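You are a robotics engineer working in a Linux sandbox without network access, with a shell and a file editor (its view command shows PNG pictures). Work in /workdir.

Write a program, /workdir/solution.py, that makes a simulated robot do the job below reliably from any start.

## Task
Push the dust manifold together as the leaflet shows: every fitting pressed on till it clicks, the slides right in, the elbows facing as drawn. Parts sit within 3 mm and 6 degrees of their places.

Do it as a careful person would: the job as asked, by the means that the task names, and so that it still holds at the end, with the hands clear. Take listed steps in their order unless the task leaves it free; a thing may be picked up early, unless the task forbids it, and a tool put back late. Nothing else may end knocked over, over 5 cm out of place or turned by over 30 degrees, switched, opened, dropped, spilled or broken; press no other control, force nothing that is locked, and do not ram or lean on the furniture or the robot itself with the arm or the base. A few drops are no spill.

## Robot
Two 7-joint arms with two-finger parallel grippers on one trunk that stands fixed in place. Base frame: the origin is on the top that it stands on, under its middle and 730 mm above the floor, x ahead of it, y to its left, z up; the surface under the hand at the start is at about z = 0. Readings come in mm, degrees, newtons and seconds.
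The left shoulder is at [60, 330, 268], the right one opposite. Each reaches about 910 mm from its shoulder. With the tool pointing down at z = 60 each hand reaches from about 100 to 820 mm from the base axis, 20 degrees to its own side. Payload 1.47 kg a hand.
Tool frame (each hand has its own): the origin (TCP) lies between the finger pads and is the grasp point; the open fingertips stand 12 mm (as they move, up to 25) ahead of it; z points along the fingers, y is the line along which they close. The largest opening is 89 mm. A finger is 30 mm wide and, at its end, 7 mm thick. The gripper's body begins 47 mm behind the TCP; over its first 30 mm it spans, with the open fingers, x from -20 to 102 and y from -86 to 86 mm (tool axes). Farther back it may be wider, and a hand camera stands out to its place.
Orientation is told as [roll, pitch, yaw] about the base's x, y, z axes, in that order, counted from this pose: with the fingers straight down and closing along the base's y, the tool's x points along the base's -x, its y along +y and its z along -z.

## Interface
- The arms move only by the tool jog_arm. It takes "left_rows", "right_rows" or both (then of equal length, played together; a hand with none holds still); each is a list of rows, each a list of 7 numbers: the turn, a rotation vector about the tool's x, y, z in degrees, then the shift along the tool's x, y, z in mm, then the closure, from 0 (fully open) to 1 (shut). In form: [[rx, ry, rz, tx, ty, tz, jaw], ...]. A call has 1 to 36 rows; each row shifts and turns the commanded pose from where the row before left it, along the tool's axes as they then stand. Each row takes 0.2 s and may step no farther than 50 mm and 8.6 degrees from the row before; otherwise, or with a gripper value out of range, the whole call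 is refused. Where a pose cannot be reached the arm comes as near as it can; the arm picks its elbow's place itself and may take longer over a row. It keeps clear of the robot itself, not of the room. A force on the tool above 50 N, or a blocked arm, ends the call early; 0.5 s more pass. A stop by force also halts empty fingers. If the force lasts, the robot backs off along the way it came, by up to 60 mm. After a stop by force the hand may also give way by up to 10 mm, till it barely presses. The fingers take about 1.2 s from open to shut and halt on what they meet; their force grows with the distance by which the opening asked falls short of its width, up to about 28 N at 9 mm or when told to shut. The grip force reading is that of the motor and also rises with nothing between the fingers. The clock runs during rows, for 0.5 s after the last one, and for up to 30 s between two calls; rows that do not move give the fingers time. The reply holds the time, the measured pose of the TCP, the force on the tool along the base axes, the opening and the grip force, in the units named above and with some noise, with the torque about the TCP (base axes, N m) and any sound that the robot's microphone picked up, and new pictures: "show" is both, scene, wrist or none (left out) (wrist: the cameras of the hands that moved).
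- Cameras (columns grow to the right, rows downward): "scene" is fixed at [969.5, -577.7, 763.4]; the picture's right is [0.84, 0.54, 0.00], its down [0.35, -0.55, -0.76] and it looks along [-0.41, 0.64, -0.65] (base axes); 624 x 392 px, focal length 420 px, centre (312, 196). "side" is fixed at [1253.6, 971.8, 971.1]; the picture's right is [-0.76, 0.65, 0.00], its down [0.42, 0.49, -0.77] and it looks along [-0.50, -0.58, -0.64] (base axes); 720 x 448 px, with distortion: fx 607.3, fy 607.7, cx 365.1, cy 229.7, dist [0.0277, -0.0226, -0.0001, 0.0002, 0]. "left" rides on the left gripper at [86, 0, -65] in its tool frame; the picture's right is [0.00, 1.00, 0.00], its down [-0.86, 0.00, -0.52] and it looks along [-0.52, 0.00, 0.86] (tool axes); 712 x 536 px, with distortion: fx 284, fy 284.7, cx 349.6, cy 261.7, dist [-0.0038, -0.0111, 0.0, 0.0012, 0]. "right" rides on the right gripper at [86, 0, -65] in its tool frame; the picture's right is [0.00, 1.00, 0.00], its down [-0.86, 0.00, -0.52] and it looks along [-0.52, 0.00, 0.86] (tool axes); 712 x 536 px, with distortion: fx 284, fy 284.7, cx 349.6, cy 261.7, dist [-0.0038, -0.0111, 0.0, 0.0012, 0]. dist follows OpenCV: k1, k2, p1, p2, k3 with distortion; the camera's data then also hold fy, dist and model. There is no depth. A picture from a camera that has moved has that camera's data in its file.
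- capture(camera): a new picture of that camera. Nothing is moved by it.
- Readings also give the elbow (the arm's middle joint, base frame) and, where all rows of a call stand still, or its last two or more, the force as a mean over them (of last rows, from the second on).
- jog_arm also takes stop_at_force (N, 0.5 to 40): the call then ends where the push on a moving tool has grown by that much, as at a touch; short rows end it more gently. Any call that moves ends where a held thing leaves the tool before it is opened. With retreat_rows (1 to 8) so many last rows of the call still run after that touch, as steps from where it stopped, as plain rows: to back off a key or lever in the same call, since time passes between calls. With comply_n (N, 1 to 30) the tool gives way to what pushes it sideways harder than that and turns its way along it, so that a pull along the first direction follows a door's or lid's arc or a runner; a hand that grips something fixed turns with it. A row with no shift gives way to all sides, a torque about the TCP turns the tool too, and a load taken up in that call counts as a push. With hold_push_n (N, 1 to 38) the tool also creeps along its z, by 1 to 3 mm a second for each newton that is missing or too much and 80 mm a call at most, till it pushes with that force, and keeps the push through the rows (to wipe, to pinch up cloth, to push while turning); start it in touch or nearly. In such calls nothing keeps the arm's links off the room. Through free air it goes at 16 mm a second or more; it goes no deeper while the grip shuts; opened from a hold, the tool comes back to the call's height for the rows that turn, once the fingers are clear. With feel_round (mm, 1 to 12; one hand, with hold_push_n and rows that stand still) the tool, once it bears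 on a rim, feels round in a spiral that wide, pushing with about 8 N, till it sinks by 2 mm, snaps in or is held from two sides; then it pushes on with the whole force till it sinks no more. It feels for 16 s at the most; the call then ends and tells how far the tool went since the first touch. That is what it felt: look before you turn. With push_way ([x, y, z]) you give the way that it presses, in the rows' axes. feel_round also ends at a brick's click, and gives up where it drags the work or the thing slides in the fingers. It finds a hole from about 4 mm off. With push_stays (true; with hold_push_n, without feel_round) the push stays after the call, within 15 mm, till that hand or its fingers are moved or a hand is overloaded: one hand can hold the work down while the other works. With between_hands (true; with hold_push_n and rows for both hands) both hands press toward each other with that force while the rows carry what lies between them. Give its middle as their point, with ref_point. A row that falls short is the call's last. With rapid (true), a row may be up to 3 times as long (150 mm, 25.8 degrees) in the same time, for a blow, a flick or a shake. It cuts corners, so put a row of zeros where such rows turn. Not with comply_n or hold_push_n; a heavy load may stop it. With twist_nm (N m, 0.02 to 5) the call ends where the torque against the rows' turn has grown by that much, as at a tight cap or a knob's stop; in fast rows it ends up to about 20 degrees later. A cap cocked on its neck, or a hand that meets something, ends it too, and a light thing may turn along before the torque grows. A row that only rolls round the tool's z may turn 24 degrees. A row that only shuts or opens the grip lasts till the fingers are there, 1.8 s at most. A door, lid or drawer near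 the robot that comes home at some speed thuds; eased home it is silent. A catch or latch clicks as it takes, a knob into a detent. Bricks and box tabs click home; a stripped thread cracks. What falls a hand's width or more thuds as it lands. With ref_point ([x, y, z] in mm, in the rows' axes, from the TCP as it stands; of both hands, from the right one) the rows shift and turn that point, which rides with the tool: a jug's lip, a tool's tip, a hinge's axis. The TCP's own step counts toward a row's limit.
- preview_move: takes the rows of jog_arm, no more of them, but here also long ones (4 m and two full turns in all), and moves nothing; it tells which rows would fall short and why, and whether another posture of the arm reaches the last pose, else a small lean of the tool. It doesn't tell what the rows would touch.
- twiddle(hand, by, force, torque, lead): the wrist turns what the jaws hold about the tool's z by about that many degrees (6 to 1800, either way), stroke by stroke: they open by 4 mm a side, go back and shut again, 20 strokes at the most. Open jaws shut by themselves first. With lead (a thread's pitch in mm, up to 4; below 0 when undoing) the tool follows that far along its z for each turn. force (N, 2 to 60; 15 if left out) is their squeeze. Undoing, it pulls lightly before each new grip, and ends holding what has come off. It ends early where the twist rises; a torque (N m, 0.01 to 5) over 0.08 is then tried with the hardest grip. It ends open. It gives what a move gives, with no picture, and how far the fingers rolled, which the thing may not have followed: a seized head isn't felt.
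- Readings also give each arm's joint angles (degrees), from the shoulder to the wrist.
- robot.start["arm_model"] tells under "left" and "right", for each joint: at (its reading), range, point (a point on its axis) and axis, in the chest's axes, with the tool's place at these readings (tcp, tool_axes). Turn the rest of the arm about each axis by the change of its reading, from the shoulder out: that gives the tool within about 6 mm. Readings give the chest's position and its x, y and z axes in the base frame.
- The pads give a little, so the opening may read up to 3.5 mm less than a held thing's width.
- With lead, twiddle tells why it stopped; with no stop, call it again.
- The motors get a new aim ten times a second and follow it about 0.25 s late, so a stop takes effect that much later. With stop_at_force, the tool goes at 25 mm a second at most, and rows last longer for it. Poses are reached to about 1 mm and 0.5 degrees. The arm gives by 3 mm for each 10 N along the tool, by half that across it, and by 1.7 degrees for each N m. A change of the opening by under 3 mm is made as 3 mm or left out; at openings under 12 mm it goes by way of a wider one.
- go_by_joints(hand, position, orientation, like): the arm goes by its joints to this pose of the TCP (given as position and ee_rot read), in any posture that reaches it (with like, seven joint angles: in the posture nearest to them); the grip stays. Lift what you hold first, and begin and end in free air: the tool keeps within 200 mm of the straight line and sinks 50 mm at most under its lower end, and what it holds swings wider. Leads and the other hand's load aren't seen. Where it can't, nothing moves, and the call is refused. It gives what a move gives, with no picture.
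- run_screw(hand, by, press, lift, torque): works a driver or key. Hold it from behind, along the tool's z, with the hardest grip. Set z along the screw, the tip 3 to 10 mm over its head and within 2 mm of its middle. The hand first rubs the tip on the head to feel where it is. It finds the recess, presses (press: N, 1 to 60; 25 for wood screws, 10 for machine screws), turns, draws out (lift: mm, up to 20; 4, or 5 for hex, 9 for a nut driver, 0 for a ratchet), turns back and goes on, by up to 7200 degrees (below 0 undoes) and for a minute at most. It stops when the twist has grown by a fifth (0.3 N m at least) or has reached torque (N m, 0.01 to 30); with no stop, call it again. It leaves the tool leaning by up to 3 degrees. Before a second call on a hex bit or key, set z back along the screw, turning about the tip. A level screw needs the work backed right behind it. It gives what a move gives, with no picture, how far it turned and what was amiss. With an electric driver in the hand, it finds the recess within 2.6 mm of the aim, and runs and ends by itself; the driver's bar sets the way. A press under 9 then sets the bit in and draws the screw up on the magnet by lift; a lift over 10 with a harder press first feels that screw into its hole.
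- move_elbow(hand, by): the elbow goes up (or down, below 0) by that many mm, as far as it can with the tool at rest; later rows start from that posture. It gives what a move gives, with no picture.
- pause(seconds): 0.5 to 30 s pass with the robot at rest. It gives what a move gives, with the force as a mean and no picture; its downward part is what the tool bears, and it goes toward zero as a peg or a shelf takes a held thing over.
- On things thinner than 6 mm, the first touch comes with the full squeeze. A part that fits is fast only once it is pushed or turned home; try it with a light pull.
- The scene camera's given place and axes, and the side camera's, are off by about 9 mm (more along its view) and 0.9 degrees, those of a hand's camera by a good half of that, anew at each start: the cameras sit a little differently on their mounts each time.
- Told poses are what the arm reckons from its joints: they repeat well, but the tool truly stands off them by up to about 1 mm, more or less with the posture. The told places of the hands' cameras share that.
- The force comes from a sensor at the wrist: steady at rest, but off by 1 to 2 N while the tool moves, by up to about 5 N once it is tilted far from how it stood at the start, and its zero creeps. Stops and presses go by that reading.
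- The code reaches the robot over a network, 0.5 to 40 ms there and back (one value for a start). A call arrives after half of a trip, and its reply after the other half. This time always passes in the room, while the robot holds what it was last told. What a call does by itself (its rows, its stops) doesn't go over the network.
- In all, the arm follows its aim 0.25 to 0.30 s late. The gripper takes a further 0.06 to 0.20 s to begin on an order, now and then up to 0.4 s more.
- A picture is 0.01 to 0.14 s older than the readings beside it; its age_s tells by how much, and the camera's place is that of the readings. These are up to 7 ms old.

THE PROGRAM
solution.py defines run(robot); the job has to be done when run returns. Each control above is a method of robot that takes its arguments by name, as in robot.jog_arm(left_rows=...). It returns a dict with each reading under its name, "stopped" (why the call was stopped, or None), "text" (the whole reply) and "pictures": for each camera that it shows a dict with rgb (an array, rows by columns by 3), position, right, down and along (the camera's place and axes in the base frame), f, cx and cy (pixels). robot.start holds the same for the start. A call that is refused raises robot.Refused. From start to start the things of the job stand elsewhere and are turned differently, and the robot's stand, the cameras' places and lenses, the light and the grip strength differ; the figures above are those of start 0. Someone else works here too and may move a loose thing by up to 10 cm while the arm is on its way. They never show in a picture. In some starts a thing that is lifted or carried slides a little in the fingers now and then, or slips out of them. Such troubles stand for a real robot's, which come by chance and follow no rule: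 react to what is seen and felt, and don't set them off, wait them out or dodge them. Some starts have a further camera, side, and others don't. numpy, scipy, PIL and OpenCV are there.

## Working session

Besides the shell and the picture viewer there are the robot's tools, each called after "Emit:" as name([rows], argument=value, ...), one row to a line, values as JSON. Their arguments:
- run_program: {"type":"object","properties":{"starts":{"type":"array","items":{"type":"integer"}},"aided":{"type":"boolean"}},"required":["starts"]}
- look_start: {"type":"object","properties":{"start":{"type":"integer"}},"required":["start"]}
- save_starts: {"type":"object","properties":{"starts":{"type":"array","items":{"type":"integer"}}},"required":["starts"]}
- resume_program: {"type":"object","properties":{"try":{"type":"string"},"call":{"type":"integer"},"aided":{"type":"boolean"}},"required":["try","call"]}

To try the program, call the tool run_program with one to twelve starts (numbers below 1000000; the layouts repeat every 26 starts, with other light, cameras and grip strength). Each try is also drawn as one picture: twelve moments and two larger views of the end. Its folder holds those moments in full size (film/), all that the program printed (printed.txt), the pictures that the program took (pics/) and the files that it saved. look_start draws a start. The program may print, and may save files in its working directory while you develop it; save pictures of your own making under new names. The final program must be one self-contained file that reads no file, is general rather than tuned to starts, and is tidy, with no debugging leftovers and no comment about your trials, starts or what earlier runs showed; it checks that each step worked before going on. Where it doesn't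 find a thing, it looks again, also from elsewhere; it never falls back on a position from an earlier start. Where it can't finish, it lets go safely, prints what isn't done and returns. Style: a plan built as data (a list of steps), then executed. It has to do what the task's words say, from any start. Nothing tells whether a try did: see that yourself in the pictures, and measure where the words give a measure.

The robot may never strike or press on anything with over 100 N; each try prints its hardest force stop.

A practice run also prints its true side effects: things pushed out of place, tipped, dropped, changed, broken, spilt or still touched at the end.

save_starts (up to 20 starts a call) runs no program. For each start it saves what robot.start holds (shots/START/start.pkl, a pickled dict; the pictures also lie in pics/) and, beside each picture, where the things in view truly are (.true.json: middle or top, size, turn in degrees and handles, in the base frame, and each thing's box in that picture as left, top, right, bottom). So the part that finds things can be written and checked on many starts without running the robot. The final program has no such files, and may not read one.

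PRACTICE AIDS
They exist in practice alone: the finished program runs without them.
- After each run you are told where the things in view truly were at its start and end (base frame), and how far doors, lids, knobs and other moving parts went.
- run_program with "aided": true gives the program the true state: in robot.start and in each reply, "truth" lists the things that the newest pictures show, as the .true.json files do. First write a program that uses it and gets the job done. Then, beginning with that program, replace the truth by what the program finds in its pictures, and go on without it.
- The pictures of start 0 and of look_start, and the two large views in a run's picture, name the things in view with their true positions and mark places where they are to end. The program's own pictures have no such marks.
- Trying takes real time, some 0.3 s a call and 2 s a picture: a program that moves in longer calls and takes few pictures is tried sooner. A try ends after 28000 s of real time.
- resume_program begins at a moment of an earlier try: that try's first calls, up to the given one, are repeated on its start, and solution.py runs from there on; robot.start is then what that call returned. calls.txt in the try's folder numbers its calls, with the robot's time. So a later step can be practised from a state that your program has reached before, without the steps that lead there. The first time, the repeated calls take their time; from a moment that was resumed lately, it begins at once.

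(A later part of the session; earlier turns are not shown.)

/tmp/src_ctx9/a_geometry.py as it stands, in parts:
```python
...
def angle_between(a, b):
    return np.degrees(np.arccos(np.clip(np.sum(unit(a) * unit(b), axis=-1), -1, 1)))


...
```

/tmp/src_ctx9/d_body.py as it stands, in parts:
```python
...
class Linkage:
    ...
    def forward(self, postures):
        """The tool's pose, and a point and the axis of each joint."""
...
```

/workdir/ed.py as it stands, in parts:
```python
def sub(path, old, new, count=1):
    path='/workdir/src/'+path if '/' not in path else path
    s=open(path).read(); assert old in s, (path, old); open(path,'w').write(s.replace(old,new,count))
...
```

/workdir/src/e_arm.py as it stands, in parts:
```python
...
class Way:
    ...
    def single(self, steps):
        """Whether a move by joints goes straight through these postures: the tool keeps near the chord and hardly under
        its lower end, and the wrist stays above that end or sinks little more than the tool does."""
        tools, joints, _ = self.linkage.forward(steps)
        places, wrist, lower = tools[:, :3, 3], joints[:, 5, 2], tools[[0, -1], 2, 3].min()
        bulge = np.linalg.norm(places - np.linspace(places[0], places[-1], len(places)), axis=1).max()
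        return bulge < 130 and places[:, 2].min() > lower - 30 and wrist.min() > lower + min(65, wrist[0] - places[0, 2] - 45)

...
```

```bash
cd /workdir && cat src/j_job.py
```

```text
# ---------------------------------------------------------------- handling a part

def difference(part, a, b):
    """By how many mm and degrees two poses of a part differ."""
    change = inverse(a) @ b
    angle = angle_between(change[:3, 2], Z) if part.is_round else np.linalg.norm(rotvec_of(change[:3, :3]))
    return np.linalg.norm(carry(change, part.shape.middle) - part.shape.middle), angle


def spun_like(part, seat):
    """The seat, which for a round part is turned about its axis as the part is."""
    return pose(seat[:3, 3], swing(part.pose[:3, 2], seat[:3, 2]) @ part.pose[:3, :3]) if part.is_round else seat


class Fitter:
    """Takes one part to its seat. While a hand holds it, its grasp is its pose in that tool's frame."""

    def __init__(self, bench, part):
        self.bench, self.rig, self.part = bench, bench.rig, part
        self.planner = Planner(bench, part)
        self.grips, self.holder, self.grasp, self.width, self.lay = self.planner.grips, None, None, None, None
        self.trouble = f"the {part.name} does not get to its seat"

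    @property
    def held(self):
        tool = self.holder.tool
        return replace(self.part, pose=tool @ self.grasp, stiffness=PINCHED, axes=tool[:3, :3], in_shadow=True)

    def pictures(self, *arms):
        return self.bench.balanced([arm.look() for arm in arms])

    def refit(self, part, views, others, margin=.08):
        """A fit that keeps near the part's pose, unless one farther off is better borne out by a margin."""
        near = best_fits(part, [part.pose], views, others, CLOSING_IN)[0]
        far = near if near[0] > .55 else fit_near(part, views, others)
        sureness, fit = far if far[0] > max(near[0], SURE) + margin else near
        return sureness, replace(fit, pose=spun_like(part, fit.pose))

    def sighting(self, arm, expected):
        """The part's pose as the hand that is about to take it sees it."""
        views, others = self.pictures(arm), self.bench.things(but=self.part)
        if views[0].sees(carry(expected, self.part.shape.hull), others).mean() < .35:
            return expected
        sureness, fit = self.refit(replace(self.part, pose=expected, stiffness=KNOWN, in_shadow=True), views, others)
        shift, angle = difference(self.part, expected, fit.pose)
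        if sureness < DOUBTFUL or shift > 10 or angle > 8:
            raise Halt(f"the {self.part.name} is not where it was")
        return fit.pose

    def take(self, hold):
        """Closes a hand on the part, coming up to it gently; gives the force that the free hand read."""
        arm, width = hold.arm, self.grips.widths[hold.grip]
        arm.open_to(width + PLAY)
        arm.go(backed(hold.tool, STAND_OFF), hold.empty_posture)
        seen, zero = self.sighting(arm, hold.at), arm.force
        tool = seen @ self.grips.tools[hold.grip]
        arm.follow([backed(tool, back) for back in (45, 25, 10, 0)], 6)
        if np.linalg.norm(arm.tool[:3, 3] - tool[:3, 3]) < 3.5:
            arm.open_to(0)
        if not -6 < arm.opening - width < 4:
            self.withdraw(arm, width)
            raise Halt(f"the {self.part.name} could not be gripped")
        self.holder, self.grasp, self.width = arm, inverse(arm.tool) @ seen, width
        return zero

    def withdraw(self, arm, width, tool=None):
        """Opens a hand and backs it off, from where it is or from a pose close by."""
        arm.load = NO_BALLS
        arm.open_to(width + PLAY)
        if tool is not None:
            arm.retreat(tool)
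        arm.retreat(backed(arm.aim, STAND_OFF))

    def release(self, tool=None):
        arm, self.part.pose, self.holder = self.holder, self.held.pose, None
        self.withdraw(arm, self.width, tool)

    def notice_loss(self):
        """Where the fingers have shut on nothing, the part is looked for under them from now on."""
        if self.holder and self.holder.opening < min(self.width - 8, 10):
            under = self.held.middle * (X + Y)
            self.part.pose = resting(self.part.shape, self.held.pose[None, :3, :3], (under + self.bench.floor_at(under) * Z)[None])[0]
            self.holder.load, self.holder = NO_BALLS, None
            return True
        return False

    def check_grasp(self, *helpers):
        """Sees how the part sits in the fingers now, and with a helper's camera also where its seat is; gives the seat."""
        if self.notice_loss():
            raise Halt(f"the {self.part.name} slipped out of the fingers")
        arm, views, others = self.holder, self.pictures(self.holder, *filter(None, helpers)), self.bench.things(but=self.part)
        manifold = self.bench.manifold_in(views, self.held) if helpers else self.bench.chamber
        fit = self.refit(self.held, views[:1], others)[1]
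        for view in views[1:]:
            sureness, seen = fit_in(view, fit, [manifold])
            if sureness > FAIRLY_SURE and np.linalg.norm(miss := fit.middle - seen.middle) > 2:
                manifold.pose, view.told = shifted(manifold.pose, miss), shifted(view.told, miss)
            fit = self.refit(fit, views, [manifold, self.bench.leaflet], .04)[1]
            refine([manifold, fit], views, (2, 1.4, 1, .7, .5), [manifold, fit, self.bench.leaflet], also=[view])
        self.grasp = inverse(arm.tool) @ fit.pose
        arm.load = balls_at(14 * np.unique(np.round(carry(self.grasp, self.part.shape.cloud) / 14), axis=0), 11)
        return spun_like(fit, self.bench.seat_of(self.part, manifold))

    def pick_up(self, hold):
        """Takes the part and lifts it, after a light pull has shown that it is free."""
        arm, self.rig.obstacles = hold.arm, self.bench.obstacles()
        hold.make_way()
        zero = self.take(hold)
        start, self.lay = arm.aim, self.held.pose
        arm.move(shifted(start, 4 * Z), step=2)
        self.part.held_fast = (zero - arm.force)[2] > 4.5
        if self.part.held_fast:
            arm.move(start)
            self.release()
            raise Halt(f"the {self.part.name} does not come free")
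        self.part.pose, self.rig.obstacles = None, self.bench.obstacles(but=self.part)
        arm.move(shifted(start, LIFT * Z), step=7)
        self.check_grasp()

    def carry_to(self, at, near):
        """Takes the part through free air to a pose, with the arm near a given posture."""
        arm, tool = self.holder, at @ inverse(self.grasp)
        (posture,), (reached,) = arm.linkage.solve(tool[None], near[None])
        arm.go(tool, posture if reached else None)

    def hand_over(self, given, taken):
        self.carry_to(given.at, given.full_posture)
        self.check_grasp()
        giver, width = self.holder, self.width
        shift, angle = difference(self.part, self.grasp, inverse(self.grips.tools[given.grip]))
        if shift > 8 or angle > 15:
            raise Halt(f"the {self.part.name} has slid in the fingers")
        self.take(replace(taken, at=self.held.pose @ inverse(given.at) @ taken.at))
        self.withdraw(giver, width)
        self.check_grasp()
        giver.park()

    def as_held(self, find_holds):
        """The best hold of the arm that has the part, with the grip as it truly is; None if there is none."""
        holds = find_holds([self.grips.add(inverse(self.grasp), self.width)])
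        return next((hold for hold in holds if hold.arm is self.holder), None)

    def set_down(self, hold):
        hold.make_way()
        self.carry_to(shifted(hold.at, LIFT * Z), hold.full_posture)
        self.check_grasp()
        self.holder.move(shifted(hold.at, 8 * Z) @ inverse(self.grasp), step=3, stop_at_force=5)
        self.holder.feel_along(-26 * Z, 3, step=1)
        self.release()

    def call_helper(self, seat):
        """Brings the other hand to where its camera sees the held part from another side; None if it gets nowhere."""
        arm, part, tool = self.holder, self.held, seat @ inverse(self.grasp)
        arm.claim = np.vstack([carry_balls(backed(tool, back), rough_gripper_balls(self.width + PLAY)) for back in (0, STAND_OFF)])
        rays = Shape.SIGHTS[abs(Shape.SIGHTS[:, 2] + .5) < .35]
        points, body = carry(part.pose, evenly(part.shape.creases, 40)), arm.outline()
        merits = np.sin(np.radians(angle_between(rays, part.middle - carry(arm.tool, HAND_CAMERA[:3, 3]))))
        merits *= 1.5 + rays[:, :2] @ unit((part.middle - arm.other.linkage.shoulder)[:2]) / 2
        for i, eye in enumerate(part.middle - 210 * rays):
            hidden = cut_by_balls(points, eye, body)
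            for thing in (self.bench.chamber, self.bench.leaflet):
                hidden |= thing.shape.hides(carry(inverse(thing.pose), points), carry(inverse(thing.pose), eye))
            merits[i] *= 1 - hidden.mean()
        rays = rays[np.argsort(-merits)]
        there = arm.other.aim_at(part.middle, rays[:12], 210) or arm.other.aim_at(part.middle, rays[:24], 300)
        arm.claim = NO_BALLS
        return arm.other if there else None

    def line_up(self, helper, offset):
        """Brings the part close to its seat shifted by an offset in the chamber's axes; gives the seat."""
        for _ in range(3):
            seat = self.check_grasp(helper)
            goal = shifted(seat, self.bench.chamber.pose[:3, :3] @ offset)
            shift, angle = difference(self.part, self.held.pose, goal)
            if np.linalg.norm((goal - self.held.pose)[:2, 3]) > 20 or angle > 15:
                raise Halt(f"the {self.part.name} or its seat has moved")
            self.holder.follow([goal @ inverse(self.grasp)], 5)
            if shift < 3.5 and angle < 3:
                break
        return seat

    def press_on(self, helper):
        """Sets the held part on its stub and pushes it down until it clicks or starts to slide in the fingers."""
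        arm = self.holder
        for feeling in (0, 0, 3, 5):
            seat = self.line_up(helper, (STUB + 12) * Z)
            start, zero, tool = arm.aim, arm.force, seat @ inverse(self.grasp)
            if not arm.follow([shifted(tool, (STUB + above) * Z) for above in (8, 5, 2.5)], 4, step=1.5):
                arm.feel_along(-(STUB + 1) * Z, 4, step=1)
            arm.ease(-Z, shifted(tool, -2.5 * Z), 5, zero, step=1)
            if feeling and (arm.tool - tool)[2, 3] > STUB - 4:
                arm.press(-Z, 10, feel_round=feeling)
            miss = (arm.tool - tool)[:3, 3]
            if miss[2] < STUB - 4 and np.linalg.norm(miss[:2]) < 4 + feeling / 2:
                if np.linalg.norm(inverse(self.grasp)[:2, 3]) < self.part.shape.high[1] + 4:
                    arm.ease(-Z, shifted(tool, -2.5 * Z), 30, zero, step=2.5)
                if self.rig.clicks or difference(self.part, self.check_grasp(helper), self.held.pose)[0] < 6:
                    return shifted(arm.aim, max((tool - arm.tool)[2, 3], 0) * Z)
            arm.retreat(shifted(arm.aim, (start - arm.aim)[2, 3] * Z))
        raise Halt(f"the {self.part.name} does not go on to its stub")

    def slide_in(self, helper):
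        """Feeds the held slide into its slot and pushes it to its stop, too lightly to move the chamber."""
        arm, travel = self.holder, 2 * self.part.radius + 20
        for error in (0 * Z, 0 * Z, 1.5 * X, -1.5 * X, 1.2 * Z, -1.2 * Z, 3 * X, -3 * X):
            seat = self.line_up(helper, error - travel * Y)
            zero, inward, tool = arm.force, seat[:3, 1], shifted(seat, seat[:3, :3] @ error) @ inverse(self.grasp)
            arm.follow([shifted(tool, (ahead - travel) * inward) for ahead in (2, 4.5)], 3, step=1.2)
            arm.ease(inward, shifted(tool, 1.5 * inward), 4.5, zero, step=1.5)
            short = (tool - arm.tool)[:3, 3] @ inward
            if short < 7:
                return arm.aim
            arm.retreat(shifted(arm.aim, (short - travel) * inward))
        raise Halt(f"the {self.part.name} does not go into its slot")

    def seat(self, planned):
        """Puts the held part on its seat and lets it go there; gives pictures of how it sits."""
        arm, hold, sliding = self.holder, self.as_held(self.planner.on_seat), self.part.kind == "slide"
        if hold is None and difference(self.part, self.grasp, inverse(self.grips.tools[planned.grip]))[0] > 3:
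            raise Halt(f"the {self.part.name} has slid in the fingers")
        hold = hold or planned
        hold.make_way()
        self.carry_to(shifted(hold.at, hold.route[-1]), hold.full_posture)
        start = shifted(hold.at, hold.route[1] if sliding else (STUB + 12) * Z)
        above = arm.aim
        try:
            arm.move(start @ inverse(self.grasp), step=4, stop_at_force=5)
            helper, self.rig.clicks = self.call_helper(hold.at), 0
            slack = self.slide_in(helper) if sliding else self.press_on(helper)
        except Halt:
            arm.retreat(shifted(arm.aim, (above - arm.aim)[2, 3] * Z))
            raise
        self.release(slack)
        return self.pictures(arm, *filter(None, [helper]))

    def push_on(self):
        """Takes a slide that is part way in its slot by its knob and pushes it on to its stop; tells whether a hand could."""
        picks = self.planner.picks()
        if not picks:
            return False
        arm, self.rig.obstacles = picks[0].arm, self.bench.obstacles()
        picks[0].make_way()
        zero, seat = self.take(picks[0]), self.bench.seat_of(self.part)
        arm.ease(seat[:3, 1], shifted(seat, 2 * seat[:3, 1]) @ inverse(self.grasp), 5, zero, step=1.5)
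        self.release()
        return True

    def press_home(self):
        """Bears on the part from above with the fingertips, or squeezes a slide into its gate; tells whether a hand could."""
        self.rig.obstacles = self.bench.obstacles(but=self.part)
        holds = self.planner.presses()
        if not holds:
            return False
        hold, arm, self.rig.obstacles = holds[0], holds[0].arm, self.bench.obstacles()
        hold.make_way()
        arm.open_to(self.part.crown.width)
        arm.go(backed(hold.tool, STAND_OFF), hold.empty_posture)
        tool = shifted(hold.tool, (self.part.pose - hold.at)[:3, 3] * (X + Y) / 2)
        tool = inverse(self.bench.chamber.pose) @ tool
        tool, start, zero = self.bench.manifold_in(self.pictures(arm), self.part).pose @ tool, arm.aim, arm.force
        arm.follow([backed(shifted(tool, 8 * Z), back) for back in (32, 12, 0)], 5)
        if arm.tool[2, 3] - tool[2, 3] < 10:
            arm.feel_along(-8 * Z, 4, step=1)
            if self.part.kind == "slide":
                arm.open_to(2 * self.part.radius + 32)
                self.part.held_fast = 35 < arm.opening - 2 * self.part.radius < 38.7
                arm.open_to(self.part.crown.width)
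            else:
                arm.ease(-Z, shifted(tool, -5 * Z), 38, zero, step=2.5)
        arm.retreat(start)
        return True

    def inspect(self, views):
        """Corrects the pose of the part at its seat; gives its offset in the seat's axes, and by what angle it is off."""
        manifold = self.bench.manifold_in(views, self.part)
        seat = self.bench.seat_of(self.part, manifold)
        starts = [spun_like(self.part, seat), manifold.pose @ inverse(self.bench.chamber.pose) @ self.part.pose]
        fit = best_fits(replace(self.part, stiffness=KNOWN, in_shadow=True), starts, views, [manifold], CLOSING_IN)[0][1]
        sureness, fit = self.refit(fit, views, [manifold])
        if sureness < DOUBTFUL and not self.rig.clicks:
            raise Halt(f"the {self.part.name} is not seen on its seat")
        self.part.pose = self.bench.chamber.pose @ inverse(manifold.pose) @ (fit.pose if sureness > DOUBTFUL else seat)
        return self.offset()

    def offset(self):
        seat = self.bench.seat_of(self.part)
        return carry(inverse(seat), self.part.middle) - self.part.shape.middle, difference(self.part, seat, self.part.pose)[1]

    def is_started(self, slack=0.0):
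        """Whether the part stands on its stub, or has its blade in its slot."""
        (x, y, z), angle = self.offset()
        if self.part.kind == "slide":
            return np.hypot(x, z) < 5 + slack and -2 * self.part.radius - 12 < y < 4 + slack and angle < 10
        return np.hypot(x, y) < 4 + slack and abs(z) < 8 + slack and angle < 7

    def is_askew(self):
        """Whether the part is turned so far on its stub that it had better be set on anew, while tries are left."""
        turned = azimuth_of((inverse(self.bench.seat_of(self.part)) @ self.part.pose)[:3, 0])
        return not self.part.is_round and abs(turned) > min(3 + .7 * len(self.part.failures), 5.5)

    def finish(self, views):
        """Checks the part on its seat and presses it home where it isn't yet; tells whether it is."""
        sliding = self.part.kind == "slide"
        for pressed in range(4 if sliding else 3):
            if pressed:
                near = not sliding or self.offset()[0][1] > -8
                if not (near and self.press_home() or sliding and self.push_on()):
                    break
                ahead = azimuth_of(self.part.middle - self.bench.nearest_arms(self.part.middle)[0].linkage.shoulder)
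                views = self.bench.look_closely(self.part.middle, [ahead - 55, ahead + 55])
            offset, _ = self.inspect(views)
            if self.rig.clicks and not sliding:
                return True
            if not self.is_started():
                break
            if self.part.held_fast and np.linalg.norm(offset) < 3 or sliding and offset[1] > -1.2:
                return True
            if not sliding and self.is_askew():
                break
        return False

    def let_go(self):
        """Puts a part that is still in a hand on a free spot: upright, as it lay or as it hangs; or else on what is under it."""
        if self.notice_loss() or self.holder is None:
            return
        self.rig.obstacles = self.bench.obstacles(but=self.part)
        stands = list(self.planner.stands([self.holder.linkage.shoulder], self.lay, pose(rotation=TOOL_DOWN) @ self.grasp))
        for drop, poses in product((0, 14), stands):
            hold = self.as_held(lambda grips: self.planner.on_bench(shifted(poses, drop * Z), grips))
            with suppress(Halt):
                if hold:
                    self.set_down(hold)
            if self.notice_loss() or self.holder is None:
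                return
        self.holder.follow([shifted(self.holder.tool, -down * Z) for down in np.arange(10, self.held.middle[2], 10)], 4)
        self.release()

    def carry_out(self, move):
        """Makes a move; tells whether the part is home after it. Whatever happens, the hands are empty afterward."""
        try:
            self.pick_up(hold := move.holds[0])
            if len(move.holds) > 2:
                self.hand_over(move.holds[1], hold := move.holds[2])
            hold = move.holds[-1]
            if not move.seats:
                self.set_down(hold)
            elif not self.finish(self.seat(hold)):
                raise Halt(f"the {self.part.name} does not go home")
            return move.seats
        except SETBACKS as setback:
            self.trouble = str(setback)
            self.part.failures.append(hold)
            self.let_go()
            return False

    def make_room(self):
        """Puts aside a part that keeps the fingers from this one; tells whether there was such a part."""
        for other in self.planner.in_the_way():
            mover = Fitter(self.bench, other)
            self.bench.locate(other)
            if move := mover.planner.aside():
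                mover.carry_out(move)
                return True
        return False

    def fit(self):
        self.rig.clicks = 0
        for _ in range(8):
            views = self.bench.locate(self.part)
            if self.is_started(slack=5):
                if self.finish(views):
                    return self.bench.fix(self.part)
                if self.part.kind == "slide" and self.is_started():
                    break
            known = self.part.kind != "gate" or self.bench.find_slot(self.part, views)
            move = known and self.planner.next_move() or self.planner.aside()
            if move is None and not self.make_room():
                raise Halt(f"the hands find no way to take the {self.part.name} to its seat")
            if move and self.carry_out(move):
                return self.bench.fix(self.part)
        raise Halt(self.trouble)


# ---------------------------------------------------------------- the plan

@dataclass
class Step:
    """What to do, with which part, and in which of the leaflet's pictures."""
    picture: int
    action: str
    part: str = ""


def make_plan():
    colours = "blue", "yellow", "red"
    return [Step(1, "survey"), Step(2, "fit", "adaptor"), Step(2, "fit", "cap"),
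            *(Step(3, "fit", f"{colour} gate") for colour in colours),
            *(Step(4, "fit", f"{colour} slide") for colour in colours),
            *(Step(5, "fit", f"{SIZES[colour]} riser") for colour in colours),
            *(Step(6, "fit", f"{SIZES[colour]} elbow") for colour in colours),
            Step(7, "stand_clear")]


class Job:
    def __init__(self, robot):
        self.rig = Rig(robot)
        self.bench, self.surveyed = Bench(self.rig), False

    def survey(self, _):
        self.bench.take_stock(self.bench.first_look() + self.bench.tour())
        self.surveyed = True

    def fit(self, step):
        part = self.bench.parts[step.part]
        if not self.surveyed:
            raise Halt("the bench has not been made out")
        if part.mate and not self.bench.parts[part.mate].fitted:
            raise Halt(f"the {part.mate} is not on")
        Fitter(self.bench, part).fit()

    def stand_clear(self, _):
        self.rig.obstacles = self.bench.obstacles()
        for arm in self.rig.arms:
            arm.park()

    def trouble_with(self, step):
        try:
            getattr(self, step.action)(step)
        except SETBACKS as setback:
            return str(setback)
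        return None


def run(robot):
    job, undone = Job(robot), []
    for _, steps in groupby(make_plan(), lambda step: step.picture):
        put_off = [step for step in steps if job.trouble_with(step)]
        undone += [(step, trouble) for step in put_off if (trouble := job.trouble_with(step))]
    for step, trouble in undone:
        print(f"Not done: {step.action} {step.part}: {trouble}")
    if not undone:
        print("The manifold is complete.")
```

```bash
cd /workdir && export OMP_NUM_THREADS=1 OPENBLAS_NUM_THREADS=1 && cp -r src /tmp/src_ctx10 && grep -n "def angle_between" -A6 src/a_geometry.py && python - <<'P'
from ed import sub
sub('src/e_arm.py','''        its lower end, and the wrist stays above that end or sinks little more than the tool does."""
        tools, joints, _ = self.linkage.forward(steps)
''','''        its lower end, the wrist stays above that end or sinks little more than the tool does, and no load tips far."""
        tools, joints, _ = self.linkage.forward(steps)
        if len(self.arm.load) and angle_between(tools[:, 2, :3], tools[0, 2, :3]).max() > 28:
            return False
''')
P
./build.sh && (timeout 550 python mock.py 028_start157 028_start159 2>&1 | tail -30)
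```

```text
80:def angle_between(a, b):
81-    return np.degrees(np.arccos(np.clip(np.sum(unit(a) * unit(b), axis=-1), -1, 1)))
82-
83-
84-def level(azimuth):
85-    """The level direction at an azimuth."""
86-    azimuth = np.radians(azimuth)
2570 solution.py
== 028_start157 [-83. 167.] [-167.  167.]
  yellow slide | 6.9 REST r14/15 r14/15 
  medium riser | NOHELPER 
  small elbow | 7.3 l32/16 l32/36 r28/74 r28/47 
  large elbow | 4.8 l47/19 l47/52 r43/53 r43/15 
  calls 433 cpu 48
== 028_start159 [-167.  167.] [  1. 167.]
  small riser | 4.2 r32/10 r32/55 l25/59 l25/15 
  small elbow | 3.7 l32/2 l32/52 r28/53 r28/0 
  medium elbow | 3.7 l39/1 l39/36 r35/71 r35/0 
  large elbow | 4.6 r47/18 r47/81 l43/74 l43/0 
  calls 444 cpu 67
```

Emit:
run_program(starts=[160,161,162,163], aided=true)

```text
start 160: the program ran to its end; ended at 1485 s after 1057 calls; force stops 0; side effects: none; picture: runs/031_start160/film.png
truly, at the start (base frame, mm): dust manifold chamber middle [496.0, 270.0, 39.0], turned 91.0 degrees; red gate slide middle [649.0, 60.0, 20.0], turned 90.0 degrees; yellow gate slide middle [627.0, -163.0, 16.0], turned 92.0 degrees; blue gate slide middle [642.0, -25.0, 20.0], turned 90.0 degrees; red blast gate middle [559.0, 35.0, 31.0], turned -156.0 degrees; large riser pipe middle [421.0, 700.0, 30.0], turned 99.0 degrees; large pipe elbow middle [592.0, 733.0, 20.0], turned 156.0 degrees; yellow blast gate middle [380.0, -67.0, 27.0], turned -143.0 degrees; medium riser pipe middle [467.0, 481.0, 26.0], turned 169.0 degrees; medium pipe elbow middle [624.0, 470.0, 26.0], turned -85.0 degrees; blue blast gate middle [684.0, -86.0, 31.0], turned 105.0 degrees; small riser pipe middle [618.0, 560.0, 24.0], turned 102.0 degrees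; small pipe elbow middle [739.0, 592.0, 14.0], turned 97.0 degrees; green blanking cap middle [466.0, 22.0, 19.0], turned 55.0 degrees; vacuum hose adaptor middle [466.0, -161.0, 26.0], turned -30.0 degrees; manifold leaflet middle [261.0, 270.0, 133.0], turned 94.0 degrees
truly, at the end (base frame, mm): dust manifold chamber middle [496.0, 270.0, 39.0], turned 91.0 degrees; red gate slide middle [553.0, 171.0, 93.0], turned 91.0 degrees; yellow gate slide middle [551.0, 276.0, 93.0], turned 91.0 degrees; blue gate slide middle [549.0, 376.0, 93.0], turned 91.0 degrees; red blast gate middle [540.0, 171.0, 85.0], turned 91.0 degrees; large riser pipe middle [540.0, 171.0, 134.0], turned -89.0 degrees; large pipe elbow middle [541.0, 165.0, 195.0], turned 91.0 degrees; yellow blast gate middle [538.0, 276.0, 85.0], turned 92.0 degrees; medium riser pipe middle [538.0, 276.0, 127.0], turned -104.0 degrees; medium pipe elbow middle [544.0, 276.0, 176.0], turned 93.0 degrees; blue blast gate middle [536.0, 376.0, 85.0], turned 92.0 degrees; small riser pipe middle [536.0, 376.0, 119.0], turned 119.0 degrees; small pipe elbow middle [535.0, 381.0, 157.0], turned 93.0 degrees; green blanking cap middle [445.0, 219.0, 73.0], turned -138.0 degrees; vacuum hose adaptor middle [443.0, 328.0, 96.0], turned -74.0 degrees

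start 161: the program ran to its end; ended at 1471 s after 1038 calls; force stops 0; side effects: none; picture: runs/031_start161/film.png
truly, at the start (base frame, mm): dust manifold chamber middle [465.0, 136.0, 39.0], turned 87.0 degrees; red gate slide middle [608.0, -77.0, 20.0], turned 92.0 degrees; yellow gate slide middle [626.0, -261.0, 20.0], turned -89.0 degrees; blue gate slide middle [604.0, -163.0, 20.0], turned 92.0 degrees; red blast gate middle [507.0, -166.0, 31.0], turned 92.0 degrees; large riser pipe middle [427.0, 423.0, 31.0], turned -61.0 degrees; large pipe elbow middle [487.0, 601.0, 20.0], turned 170.0 degrees; yellow blast gate middle [504.0, -81.0, 31.0], turned 92.0 degrees; medium riser pipe middle [358.0, 351.0, 24.0], turned 103.0 degrees; medium pipe elbow middle [546.0, 375.0, 37.0], turned 90.0 degrees; blue blast gate middle [499.0, -349.0, 21.0], turned -81.0 degrees; small riser pipe middle [623.0, 408.0, 24.0], turned 80.0 degrees; small pipe elbow middle [562.0, 492.0, 23.0], turned -161.0 degrees; green blanking cap middle [360.0, -108.0, 19.0], turned -170.0 degrees; vacuum hose adaptor middle [399.0, -248.0, 31.0], turned -34.0 degrees; manifold leaflet middle [213.0, 59.0, 133.0], turned 92.0 degrees
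truly, at the end (base frame, mm): dust manifold chamber middle [465.0, 136.0, 39.0], turned 87.0 degrees; red gate slide middle [514.0, 33.0, 93.0], turned 87.0 degrees; yellow gate slide middle [520.0, 138.0, 93.0], turned 87.0 degrees; blue gate slide middle [526.0, 238.0, 93.0], turned 87.0 degrees; red blast gate middle [501.0, 34.0, 85.0], turned 87.0 degrees; large riser pipe middle [501.0, 34.0, 134.0], turned 97.0 degrees; large pipe elbow middle [501.0, 28.0, 195.0], turned 89.0 degrees; yellow blast gate middle [507.0, 139.0, 85.0], turned 87.0 degrees; medium riser pipe middle [507.0, 139.0, 127.0], turned -108.0 degrees; medium pipe elbow middle [513.0, 139.0, 176.0], turned 87.0 degrees; blue blast gate middle [512.0, 239.0, 85.0], turned 87.0 degrees; small riser pipe middle [512.0, 239.0, 119.0], turned -116.0 degrees; small pipe elbow middle [512.0, 245.0, 157.0], turned 89.0 degrees; green blanking cap middle [410.0, 89.0, 73.0], turned -72.0 degrees; vacuum hose adaptor middle [416.0, 199.0, 96.0], turned -49.0 degrees

start 162: the program ran to its end; ended at 1464 s after 1037 calls; force stops 0; side effects: none; picture: runs/031_start162/film.png
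truly, at the start (base frame, mm): dust manifold chamber middle [438.0, 20.0, 39.0], turned 175.0 degrees; red gate slide middle [536.0, -234.0, 20.0], turned 98.0 degrees; yellow gate slide middle [517.0, -429.0, 20.0], turned 125.0 degrees; blue gate slide middle [617.0, -316.0, 17.0], turned -79.0 degrees; red blast gate middle [327.0, -425.0, 31.0], turned 172.0 degrees; large riser pipe middle [332.0, 380.0, 29.0], turned 18.0 degrees; large pipe elbow middle [522.0, 442.0, 20.0], turned 162.0 degrees; yellow blast gate middle [401.0, -247.0, 31.0], turned 100.0 degrees; medium riser pipe middle [448.0, 214.0, 27.0], turned -71.0 degrees; medium pipe elbow middle [506.0, 312.0, 26.0], turned 133.0 degrees; blue blast gate middle [431.0, -446.0, 31.0], turned -73.0 degrees; small riser pipe middle [384.0, 346.0, 24.0], turned -166.0 degrees; small pipe elbow middle [577.0, 386.0, 23.0], turned 147.0 degrees; green blanking cap middle [314.0, -314.0, 19.0], turned 159.0 degrees; vacuum hose adaptor middle [540.0, -297.0, 31.0], turned 8.0 degrees; manifold leaflet middle [159.0, -7.0, 133.0], turned 90.0 degrees
truly, at the end (base frame, mm): dust manifold chamber middle [438.0, 19.0, 39.0], turned 174.0 degrees; red gate slide middle [543.0, 64.0, 93.0], turned 175.0 degrees; yellow gate slide middle [439.0, 74.0, 93.0], turned 174.0 degrees; blue gate slide middle [339.0, 84.0, 93.0], turned 174.0 degrees; red blast gate middle [542.0, 51.0, 85.0], turned 175.0 degrees; large riser pipe middle [542.0, 51.0, 134.0], turned -111.0 degrees; large pipe elbow middle [548.0, 50.0, 195.0], turned 174.0 degrees; yellow blast gate middle [437.0, 61.0, 85.0], turned 174.0 degrees; medium riser pipe middle [437.0, 61.0, 127.0], turned 83.0 degrees; medium pipe elbow middle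 [438.0, 67.0, 176.0], turned 178.0 degrees; blue blast gate middle [338.0, 71.0, 85.0], turned 175.0 degrees; small riser pipe middle [338.0, 71.0, 119.0], turned -50.0 degrees; small pipe elbow middle [332.0, 71.0, 157.0], turned 175.0 degrees; green blanking cap middle [483.0, -38.0, 73.0], turned -60.0 degrees; vacuum hose adaptor middle [374.0, -27.0, 96.0], turned -50.0 degrees

start 163: the program ran to its end; ended at 1488 s after 1045 calls; force stops 0; side effects: none; picture: runs/031_start163/film.png
truly, at the start (base frame, mm): dust manifold chamber middle [514.0, 253.0, 39.0], turned -166.0 degrees; red gate slide middle [607.0, -8.0, 20.0], turned 83.0 degrees; yellow gate slide middle [595.0, -165.0, 20.0], turned -86.0 degrees; blue gate slide middle [650.0, -92.0, 20.0], turned -104.0 degrees; red blast gate middle [493.0, -79.0, 31.0], turned 83.0 degrees; large riser pipe middle [388.0, 497.0, 31.0], turned -66.0 degrees; large pipe elbow middle [472.0, 482.0, 29.0], turned 0.0 degrees; yellow blast gate middle [470.0, 65.0, 27.0], turned -40.0 degrees; medium riser pipe middle [501.0, 371.0, 18.0], turned -62.0 degrees; medium pipe elbow middle [588.0, 480.0, 26.0], turned -32.0 degrees; blue blast gate middle [463.0, -176.0, 31.0], turned -71.0 degrees; small riser pipe middle [539.0, 606.0, 23.0], turned -22.0 degrees; small pipe elbow middle [687.0, 612.0, 16.0], turned -154.0 degrees; green blanking cap middle [390.0, 37.0, 19.0], turned -101.0 degrees; vacuum hose adaptor middle [353.0, -115.0, 31.0], turned -117.0 degrees; manifold leaflet middle [222.0, 291.0, 133.0], turned 90.0 degrees
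truly, at the end (base frame, mm): dust manifold chamber middle [514.0, 253.0, 39.0], turned -166.0 degrees; red gate slide middle [599.0, 330.0, 93.0], turned -166.0 degrees; yellow gate slide middle [497.0, 305.0, 93.0], turned -167.0 degrees; blue gate slide middle [399.0, 282.0, 93.0], turned -166.0 degrees; red blast gate middle [601.0, 317.0, 85.0], turned -166.0 degrees; large riser pipe middle [601.0, 317.0, 134.0], turned -87.0 degrees; large pipe elbow middle [607.0, 319.0, 195.0], turned -165.0 degrees; yellow blast gate middle [499.0, 293.0, 85.0], turned -167.0 degrees; medium riser pipe middle [499.0, 293.0, 127.0], turned -62.0 degrees; medium pipe elbow middle [498.0, 298.0, 176.0], turned -166.0 degrees; blue blast gate middle [402.0, 269.0, 85.0], turned -166.0 degrees; small riser pipe middle [402.0, 269.0, 119.0], turned -61.0 degrees; small pipe elbow middle [397.0, 267.0, 157.0], turned -163.0 degrees; green blanking cap middle [575.0, 214.0, 73.0], turned 169.0 degrees; vacuum hose adaptor middle [468.0, 188.0, 96.0], turned -91.0 degrees
```

```bash
cd /workdir && ./ov.sh 031 && for d in runs/031*; do grep -c REFUSED $d/log.txt; done; grep -h REFUSED runs/031*/log.txt | cut -c1-220
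```

```text
== 031_start160
  140 cap | 2.3 l42/13 l42/15 ; 163 HALT pick_up the cap could not be gripped ; 2.4 r42/13 r42/15
  549 yellow slide | 6.0 REST r16/11 r16/30 ; 2.0 l14/16 l14/15
  771 small riser | 4.0 l25/5 l25/90 ; press_home
  1039 small elbow | 7.0 l32/22 l32/38 r28/68 r28/47 ; press_home
  1233 medium elbow | 5.4 l39/18 l39/72 r50/71 r50/30 ; 1356 insp 5.8/6.5 ; press_home
  1386 large elbow | 3.8 l47/11 l47/40 r43/67 r43/15 ; press_home
  1511 The manifold is complete. | 
  1512 real 1878 cpu 191 calls 1055 pics 188 | 
== 031_start161
  219 blue gate | 3.8 r41/2 r41/50 l25/70 l25/15
  682 red slide | 1.5 r14/0 r14/0 ; 774 insp 3.3/0.8 ; press_home
  805 small riser | 4.4 l32/16 l32/68 r25/29 r25/15
  980 large riser | 4.8 r40/36 r40/60 ; 1056 insp 2.4/0.1
  1058 small elbow | 5.8 l32/13 l32/57 r28/43 r28/21 ; press_home
  1273 large elbow | 4.3 l47/21 l47/52 r43/25 r43/15 ; 1421 insp 3.2/1.2 ; press_home ; 1452 insp 3.4/1.5
  1456 The manifold is complete. | 
  1457 real 1847 cpu 177 calls 1038 pics 170 | 
== 031_start162
  375 red gate | 2.9 l56/30 l56/30 ; 399 LEAN ; 400 LEAN ; 401 HALT pick_up the red gate could not be gripped ; 3.1 r56/15 r56/15
  676 red slide | 1.9 r14/0 r14/0 ; 719 LEAN ; 726 LEAN
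  866 small riser | 4.9 r32/24 r32/59 l25/57 l25/30 ; 887 LEAN ; 888 LEAN ; 889 HALT pick_up the small riser could not be gripped ; 5.5 l32/39 l32/54 r25/80 r25/15
  1147 small elbow | 5.1 l32/45 l32/60 ; 1165 LEAN
  1225 medium elbow | 3.8 l39/12 l39/73 r35/62 r35/0 ; 1332 insp 2.4/2.0 ; press_home
  1363 large elbow | 5.2 l47/21 l47/90 ; 1408 LEAN ; 1410 LEAN ; 1411 LEAN ; 1412 LEAN ; 1413 LEAN ; 1414 LEAN ; 1415 LEAN ; 1416 LEAN ; 1417 LEAN ; 1418 LEAN ; 1419 LEAN ; 1420 LEAN ; 1421 LEAN ; 1422 LEAN ; 1423 LEAN ; 1424 LEAN ; 1425 LEAN ; 1426 LEAN ; 1427 LEAN ; 1428 LEAN ; 1429 LEAN ; 1430 LEAN ; 1431 LEAN ; 1432 LEAN ; 1433 LEAN ; 1434 LEAN ; 1435 LEAN ; 1436 LEAN ; 1437 LEAN ; 1438 LEAN ; 1439 LEAN ; 1440 LEAN ; 1441 LEAN
  1455 The manifold is complete. | 
  1456 real 1884 cpu 185 calls 1033 pics 161 | 
== 031_start163
  716 small riser | 4.2 l32/5 l32/31 r25/60 r25/15
  816 medium riser | 8.5 l69/30 l69/58 r32/65 r32/45
  995 small elbow | 7.8 l32/25 l32/55 r28/50 r28/15 ; 1092 insp 1.9/1.1 ; press_home
  1124 medium elbow | 4.1 l39/10 l39/44 r35/76 r35/33 ; 1251 insp 1.6/4.5 ; 1265 insp 2.0/4.5 ; 2.1 l35/1 l35/0 ; press_home
  1362 large elbow | 5.9 l47/19 l47/37 r43/76 r43/47
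  1481 The manifold is complete. | 
  1482 real 1859 cpu 167 calls 1044 pics 170 | 
2
0
4
1
     REFUSED go_by_joints go_by_joints was refused: it found no way there; nothing moved [-15.   8.  28. 120.  82. -16. -75.]
     REFUSED go_by_joints go_by_joints was refused: it found no way there; nothing moved [ -4.   7.  24. 117.  35.  19. -75.]
     REFUSED go_by_joints go_by_joints was refused: it found no way there; nothing moved [ 41.  39. -43.  92. -69.   8.  85.]
       REFUSED go_by_joints go_by_joints was refused: it found no way there; nothing moved [ 65. -23.   6.  97.  38. 163.  87.]
       REFUSED go_by_joints go_by_joints was refused: it found no way there; nothing moved [ 65. -23.   6.  97.  38. 163.  87.]
       REFUSED go_by_joints go_by_joints was refused: it found no way there; nothing moved [ 65. -23.   6.  97.  38. 163.  87.]
       REFUSED go_by_joints go_by_joints was refused: it found no way there; nothing moved [ 35.  37.  12.  83. -18.  98.  20.]
```

```bash
cd /workdir && sed -n '390,404p;712,728p;882,890p;1160,1167p;1403,1414p;1438,1445p' runs/031_start162/log.txt | cut -c1-330
```

```text
     . #266 409s go_ r [410.8, -306.3, 788.3] F [-1.4, -0.1, 0.1] w 52.5  dq 1 
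     . #267 410s jog l [304.2, 78.2, 788.6] F [0.7, 1.2, 0.3] w 67.2   
     . #268 411s go_ l [432.0, -243.0, 510.6] F [1.1, 0.8, 0.1] w 67.2  dq 1 
     . #269 413s go_ l [331.7, -386.9, 100.2] F [-0.1, 0.5, 0.2] w 67.2  dq 2 
     > sighting 
       . #270 PIC 60 left
       < sighting 0.23 0.60 [ 2.2  1.1 -3.6] [-0.6 -0.5  0. ] 
     . #271 415s jog l [329.6, -398.3, 78.8] F [0.7, 0.6, 0.2] w 67.2 stop=6  
     . #272 417s jog l [327.5, -408.8, 61.7] F [0.4, 0.5, 0.6] w 67.2 stop=6  
     . #273 419s jog l [326.8, -415.3, 48.7] F [0.6, 0.6, 0.6] w 67.2 stop=6   the left upper arm leant on something, up to 4 N
     . #274 422s jog l [331.2, -383.5, 105.1] F [0.5, 0.4, 0.2] w 67.2 stop=8   the left upper arm leant on something, up to 5 N
     !! HALT pick_up the red gate could not be gripped 0.23 0.60
   > let_go
   > confirm red gate
     . #275 424s go_ l [382.1, -267.8, 513.4] F [1.0, 0.7, 0.6] w 67.2  dq 3 
     > slide_in 
       > check_grasp 
         . #492 PIC 90 right
         . #493 PIC 91 left
         > manifold_in 
           < manifold_in 0.25 0.28 0.29 0.42 0.29 0.24 0.37 0.27 seat [ 0.7  0.2 -0.4] tilt 0.0 
         < check_grasp 0.37 0.27 0.47 0.47 0.35 0.40 0.47 0.47 [-0.2  0.7  0.6] [-0.1 -0.4 -0.1] err [1.2 0.2 0.7] tilt 0.6/1 yaw 174.8/175.0 
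       . #494 720s jog r [553.9, 160.8, 118.9] F [-0.3, -0.1, -0.4] w 14.0 stop=5   the right upper arm leant on something, up to 6 N
       > check_grasp 
         . #495 PIC 92 right
         . #496 PIC 93 left
         > manifold_in 
           < manifold_in 0.31 0.23 0.37 0.27 seat [ 0.5  0.  -0.3] tilt 0.0 
         < check_grasp 0.37 0.27 0.48 0.48 0.35 0.38 0.45 0.45 [ 0.3  2.1 -1.8] [ 0.5 -0.3  0.4] err [ 1.3 -1.6 -0.6] tilt 0.7/1 yaw 175.2/175.0 
       . #497 722s jog r [552.7, 159.9, 118.6] F [-0.1, 0.0, -0.4] w 14.0 stop=5   the right upper arm leant on something, up to 6 N
       . #498 724s jog r [551.7, 157.5, 119.2] F [0.0, 0.1, -0.5] w 14.0 stop=3  
       . #499 725s jog r [551.7, 154.9, 118.1] F [-0.1, 0.1, -0.5] w 14.0 stop=3  
     > sighting 
       . #632 PIC 102 right
       < sighting 0.50 0.64 [-1.7 -1.4 -0.7] [-0.2  1.3 -0. ] 
     . #633 854s jog r [405.9, 305.5, 88.0] F [-0.5, 0.7, -0.8] w 42.7 stop=6  
     . #634 856s jog r [401.7, 312.9, 70.9] F [-0.3, 0.7, -0.6] w 42.7 stop=6  
     . #635 858s jog r [399.4, 318.0, 56.5] F [-0.3, 1.0, -0.9] w 42.7 stop=6   the right upper arm leant on something, up to 6 N
     . #636 861s jog r [410.6, 295.8, 115.2] F [-0.3, 1.0, -0.8] w 42.7 stop=8   the right upper arm leant on something, up to 6 N
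     !! HALT pick_up the small riser could not be gripped 0.50 0.64
   > let_go
   > next_move
     < next_move  5.1 l32/45 l32/60 
   > pick_up 
     . #827 1162s jog l [583.6, 371.4, 151.6] F [-0.1, -0.5, -0.5] w 42.7   
     . #828 1164s go_ l [599.1, 410.9, 170.5] F [0.7, 0.1, -0.3] w 42.7  dq 3 
     . #829 1165s go_ l [599.8, 410.6, 90.1] F [0.7, -0.4, -0.4] w 42.7  dq 3  the left upper arm leant on something, up to 5 N
     > sighting 
       . #830 PIC 132 left
         . #992 PIC 158 left
         . #993 PIC 159 right
         > manifold_in 
           < manifold_in 0.30 0.24 0.37 0.36 seat [-2.7  0.8  0.9] tilt 0.0 
         < check_grasp 0.30 0.24 0.37 0.36 0.61 0.43 0.57 [-0.4  0.7  0.3] [0.8 0.2 0.2] err [-1.3  0.4  0.8] tilt 0.8/1 yaw -5.1/175.0 
       . #994 1416s jog l [550.5, 62.4, 190.4] F [1.1, 1.7, -1.7] w 46.5 stop=5   the left upper arm leant on something, up to 5 N
       . #995 1417s jog l [550.0, 63.6, 187.0] F [1.1, 1.7, -1.9] w 46.5 stop=4  
       . #996 1418s jog l [549.9, 63.3, 183.0] F [1.2, 1.5, -1.9] w 46.5 stop=4   the left upper arm leant on something, up to 5 N
       . #997 1419s jog l [550.0, 63.4, 182.2] F [1.0, 1.4, -1.8] w 46.5    the left upper arm leant on something, up to 4 N
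       . #998 1420s jog l [550.1, 63.3, 181.1] F [1.3, 1.6, -2.0] w 46.5    the left upper arm leant on something, up to 5 N
       . #999 1421s jog l [550.6, 62.5, 180.1] F [1.3, 1.7, -1.9] w 46.5    the left upper arm leant on something, up to 5 N
       . #1000 1421s jog l [550.4, 62.5, 180.0] F [1.3, 1.8, -1.9] w 46.5    the left upper arm leant on something, up to 5 N
       . #1024 1441s jog l [550.3, 62.5, 164.4] F [2.2, 1.3, -1.7] w 46.5    the left upper arm leant on something, up to 7 N
     . #1025 1442s jog l [550.1, 62.4, 164.3] F [1.2, 1.4, -1.9] w 57.7    the left upper arm leant on something, up to 7 N
     . #1026 1443s jog l [550.1, 62.4, 164.3] F [1.3, 1.5, -1.8] w 57.7 stop=8   the left upper arm leant on something, up to 7 N
     . #1027 1446s jog l [588.6, 115.8, 163.5] F [1.3, 1.6, -1.7] w 57.7 stop=8   the left upper arm leant on something, up to 8 N
     . #1028 PIC 160 left
     . #1029 PIC 161 right
   > inspect 
     > manifold_in 
```

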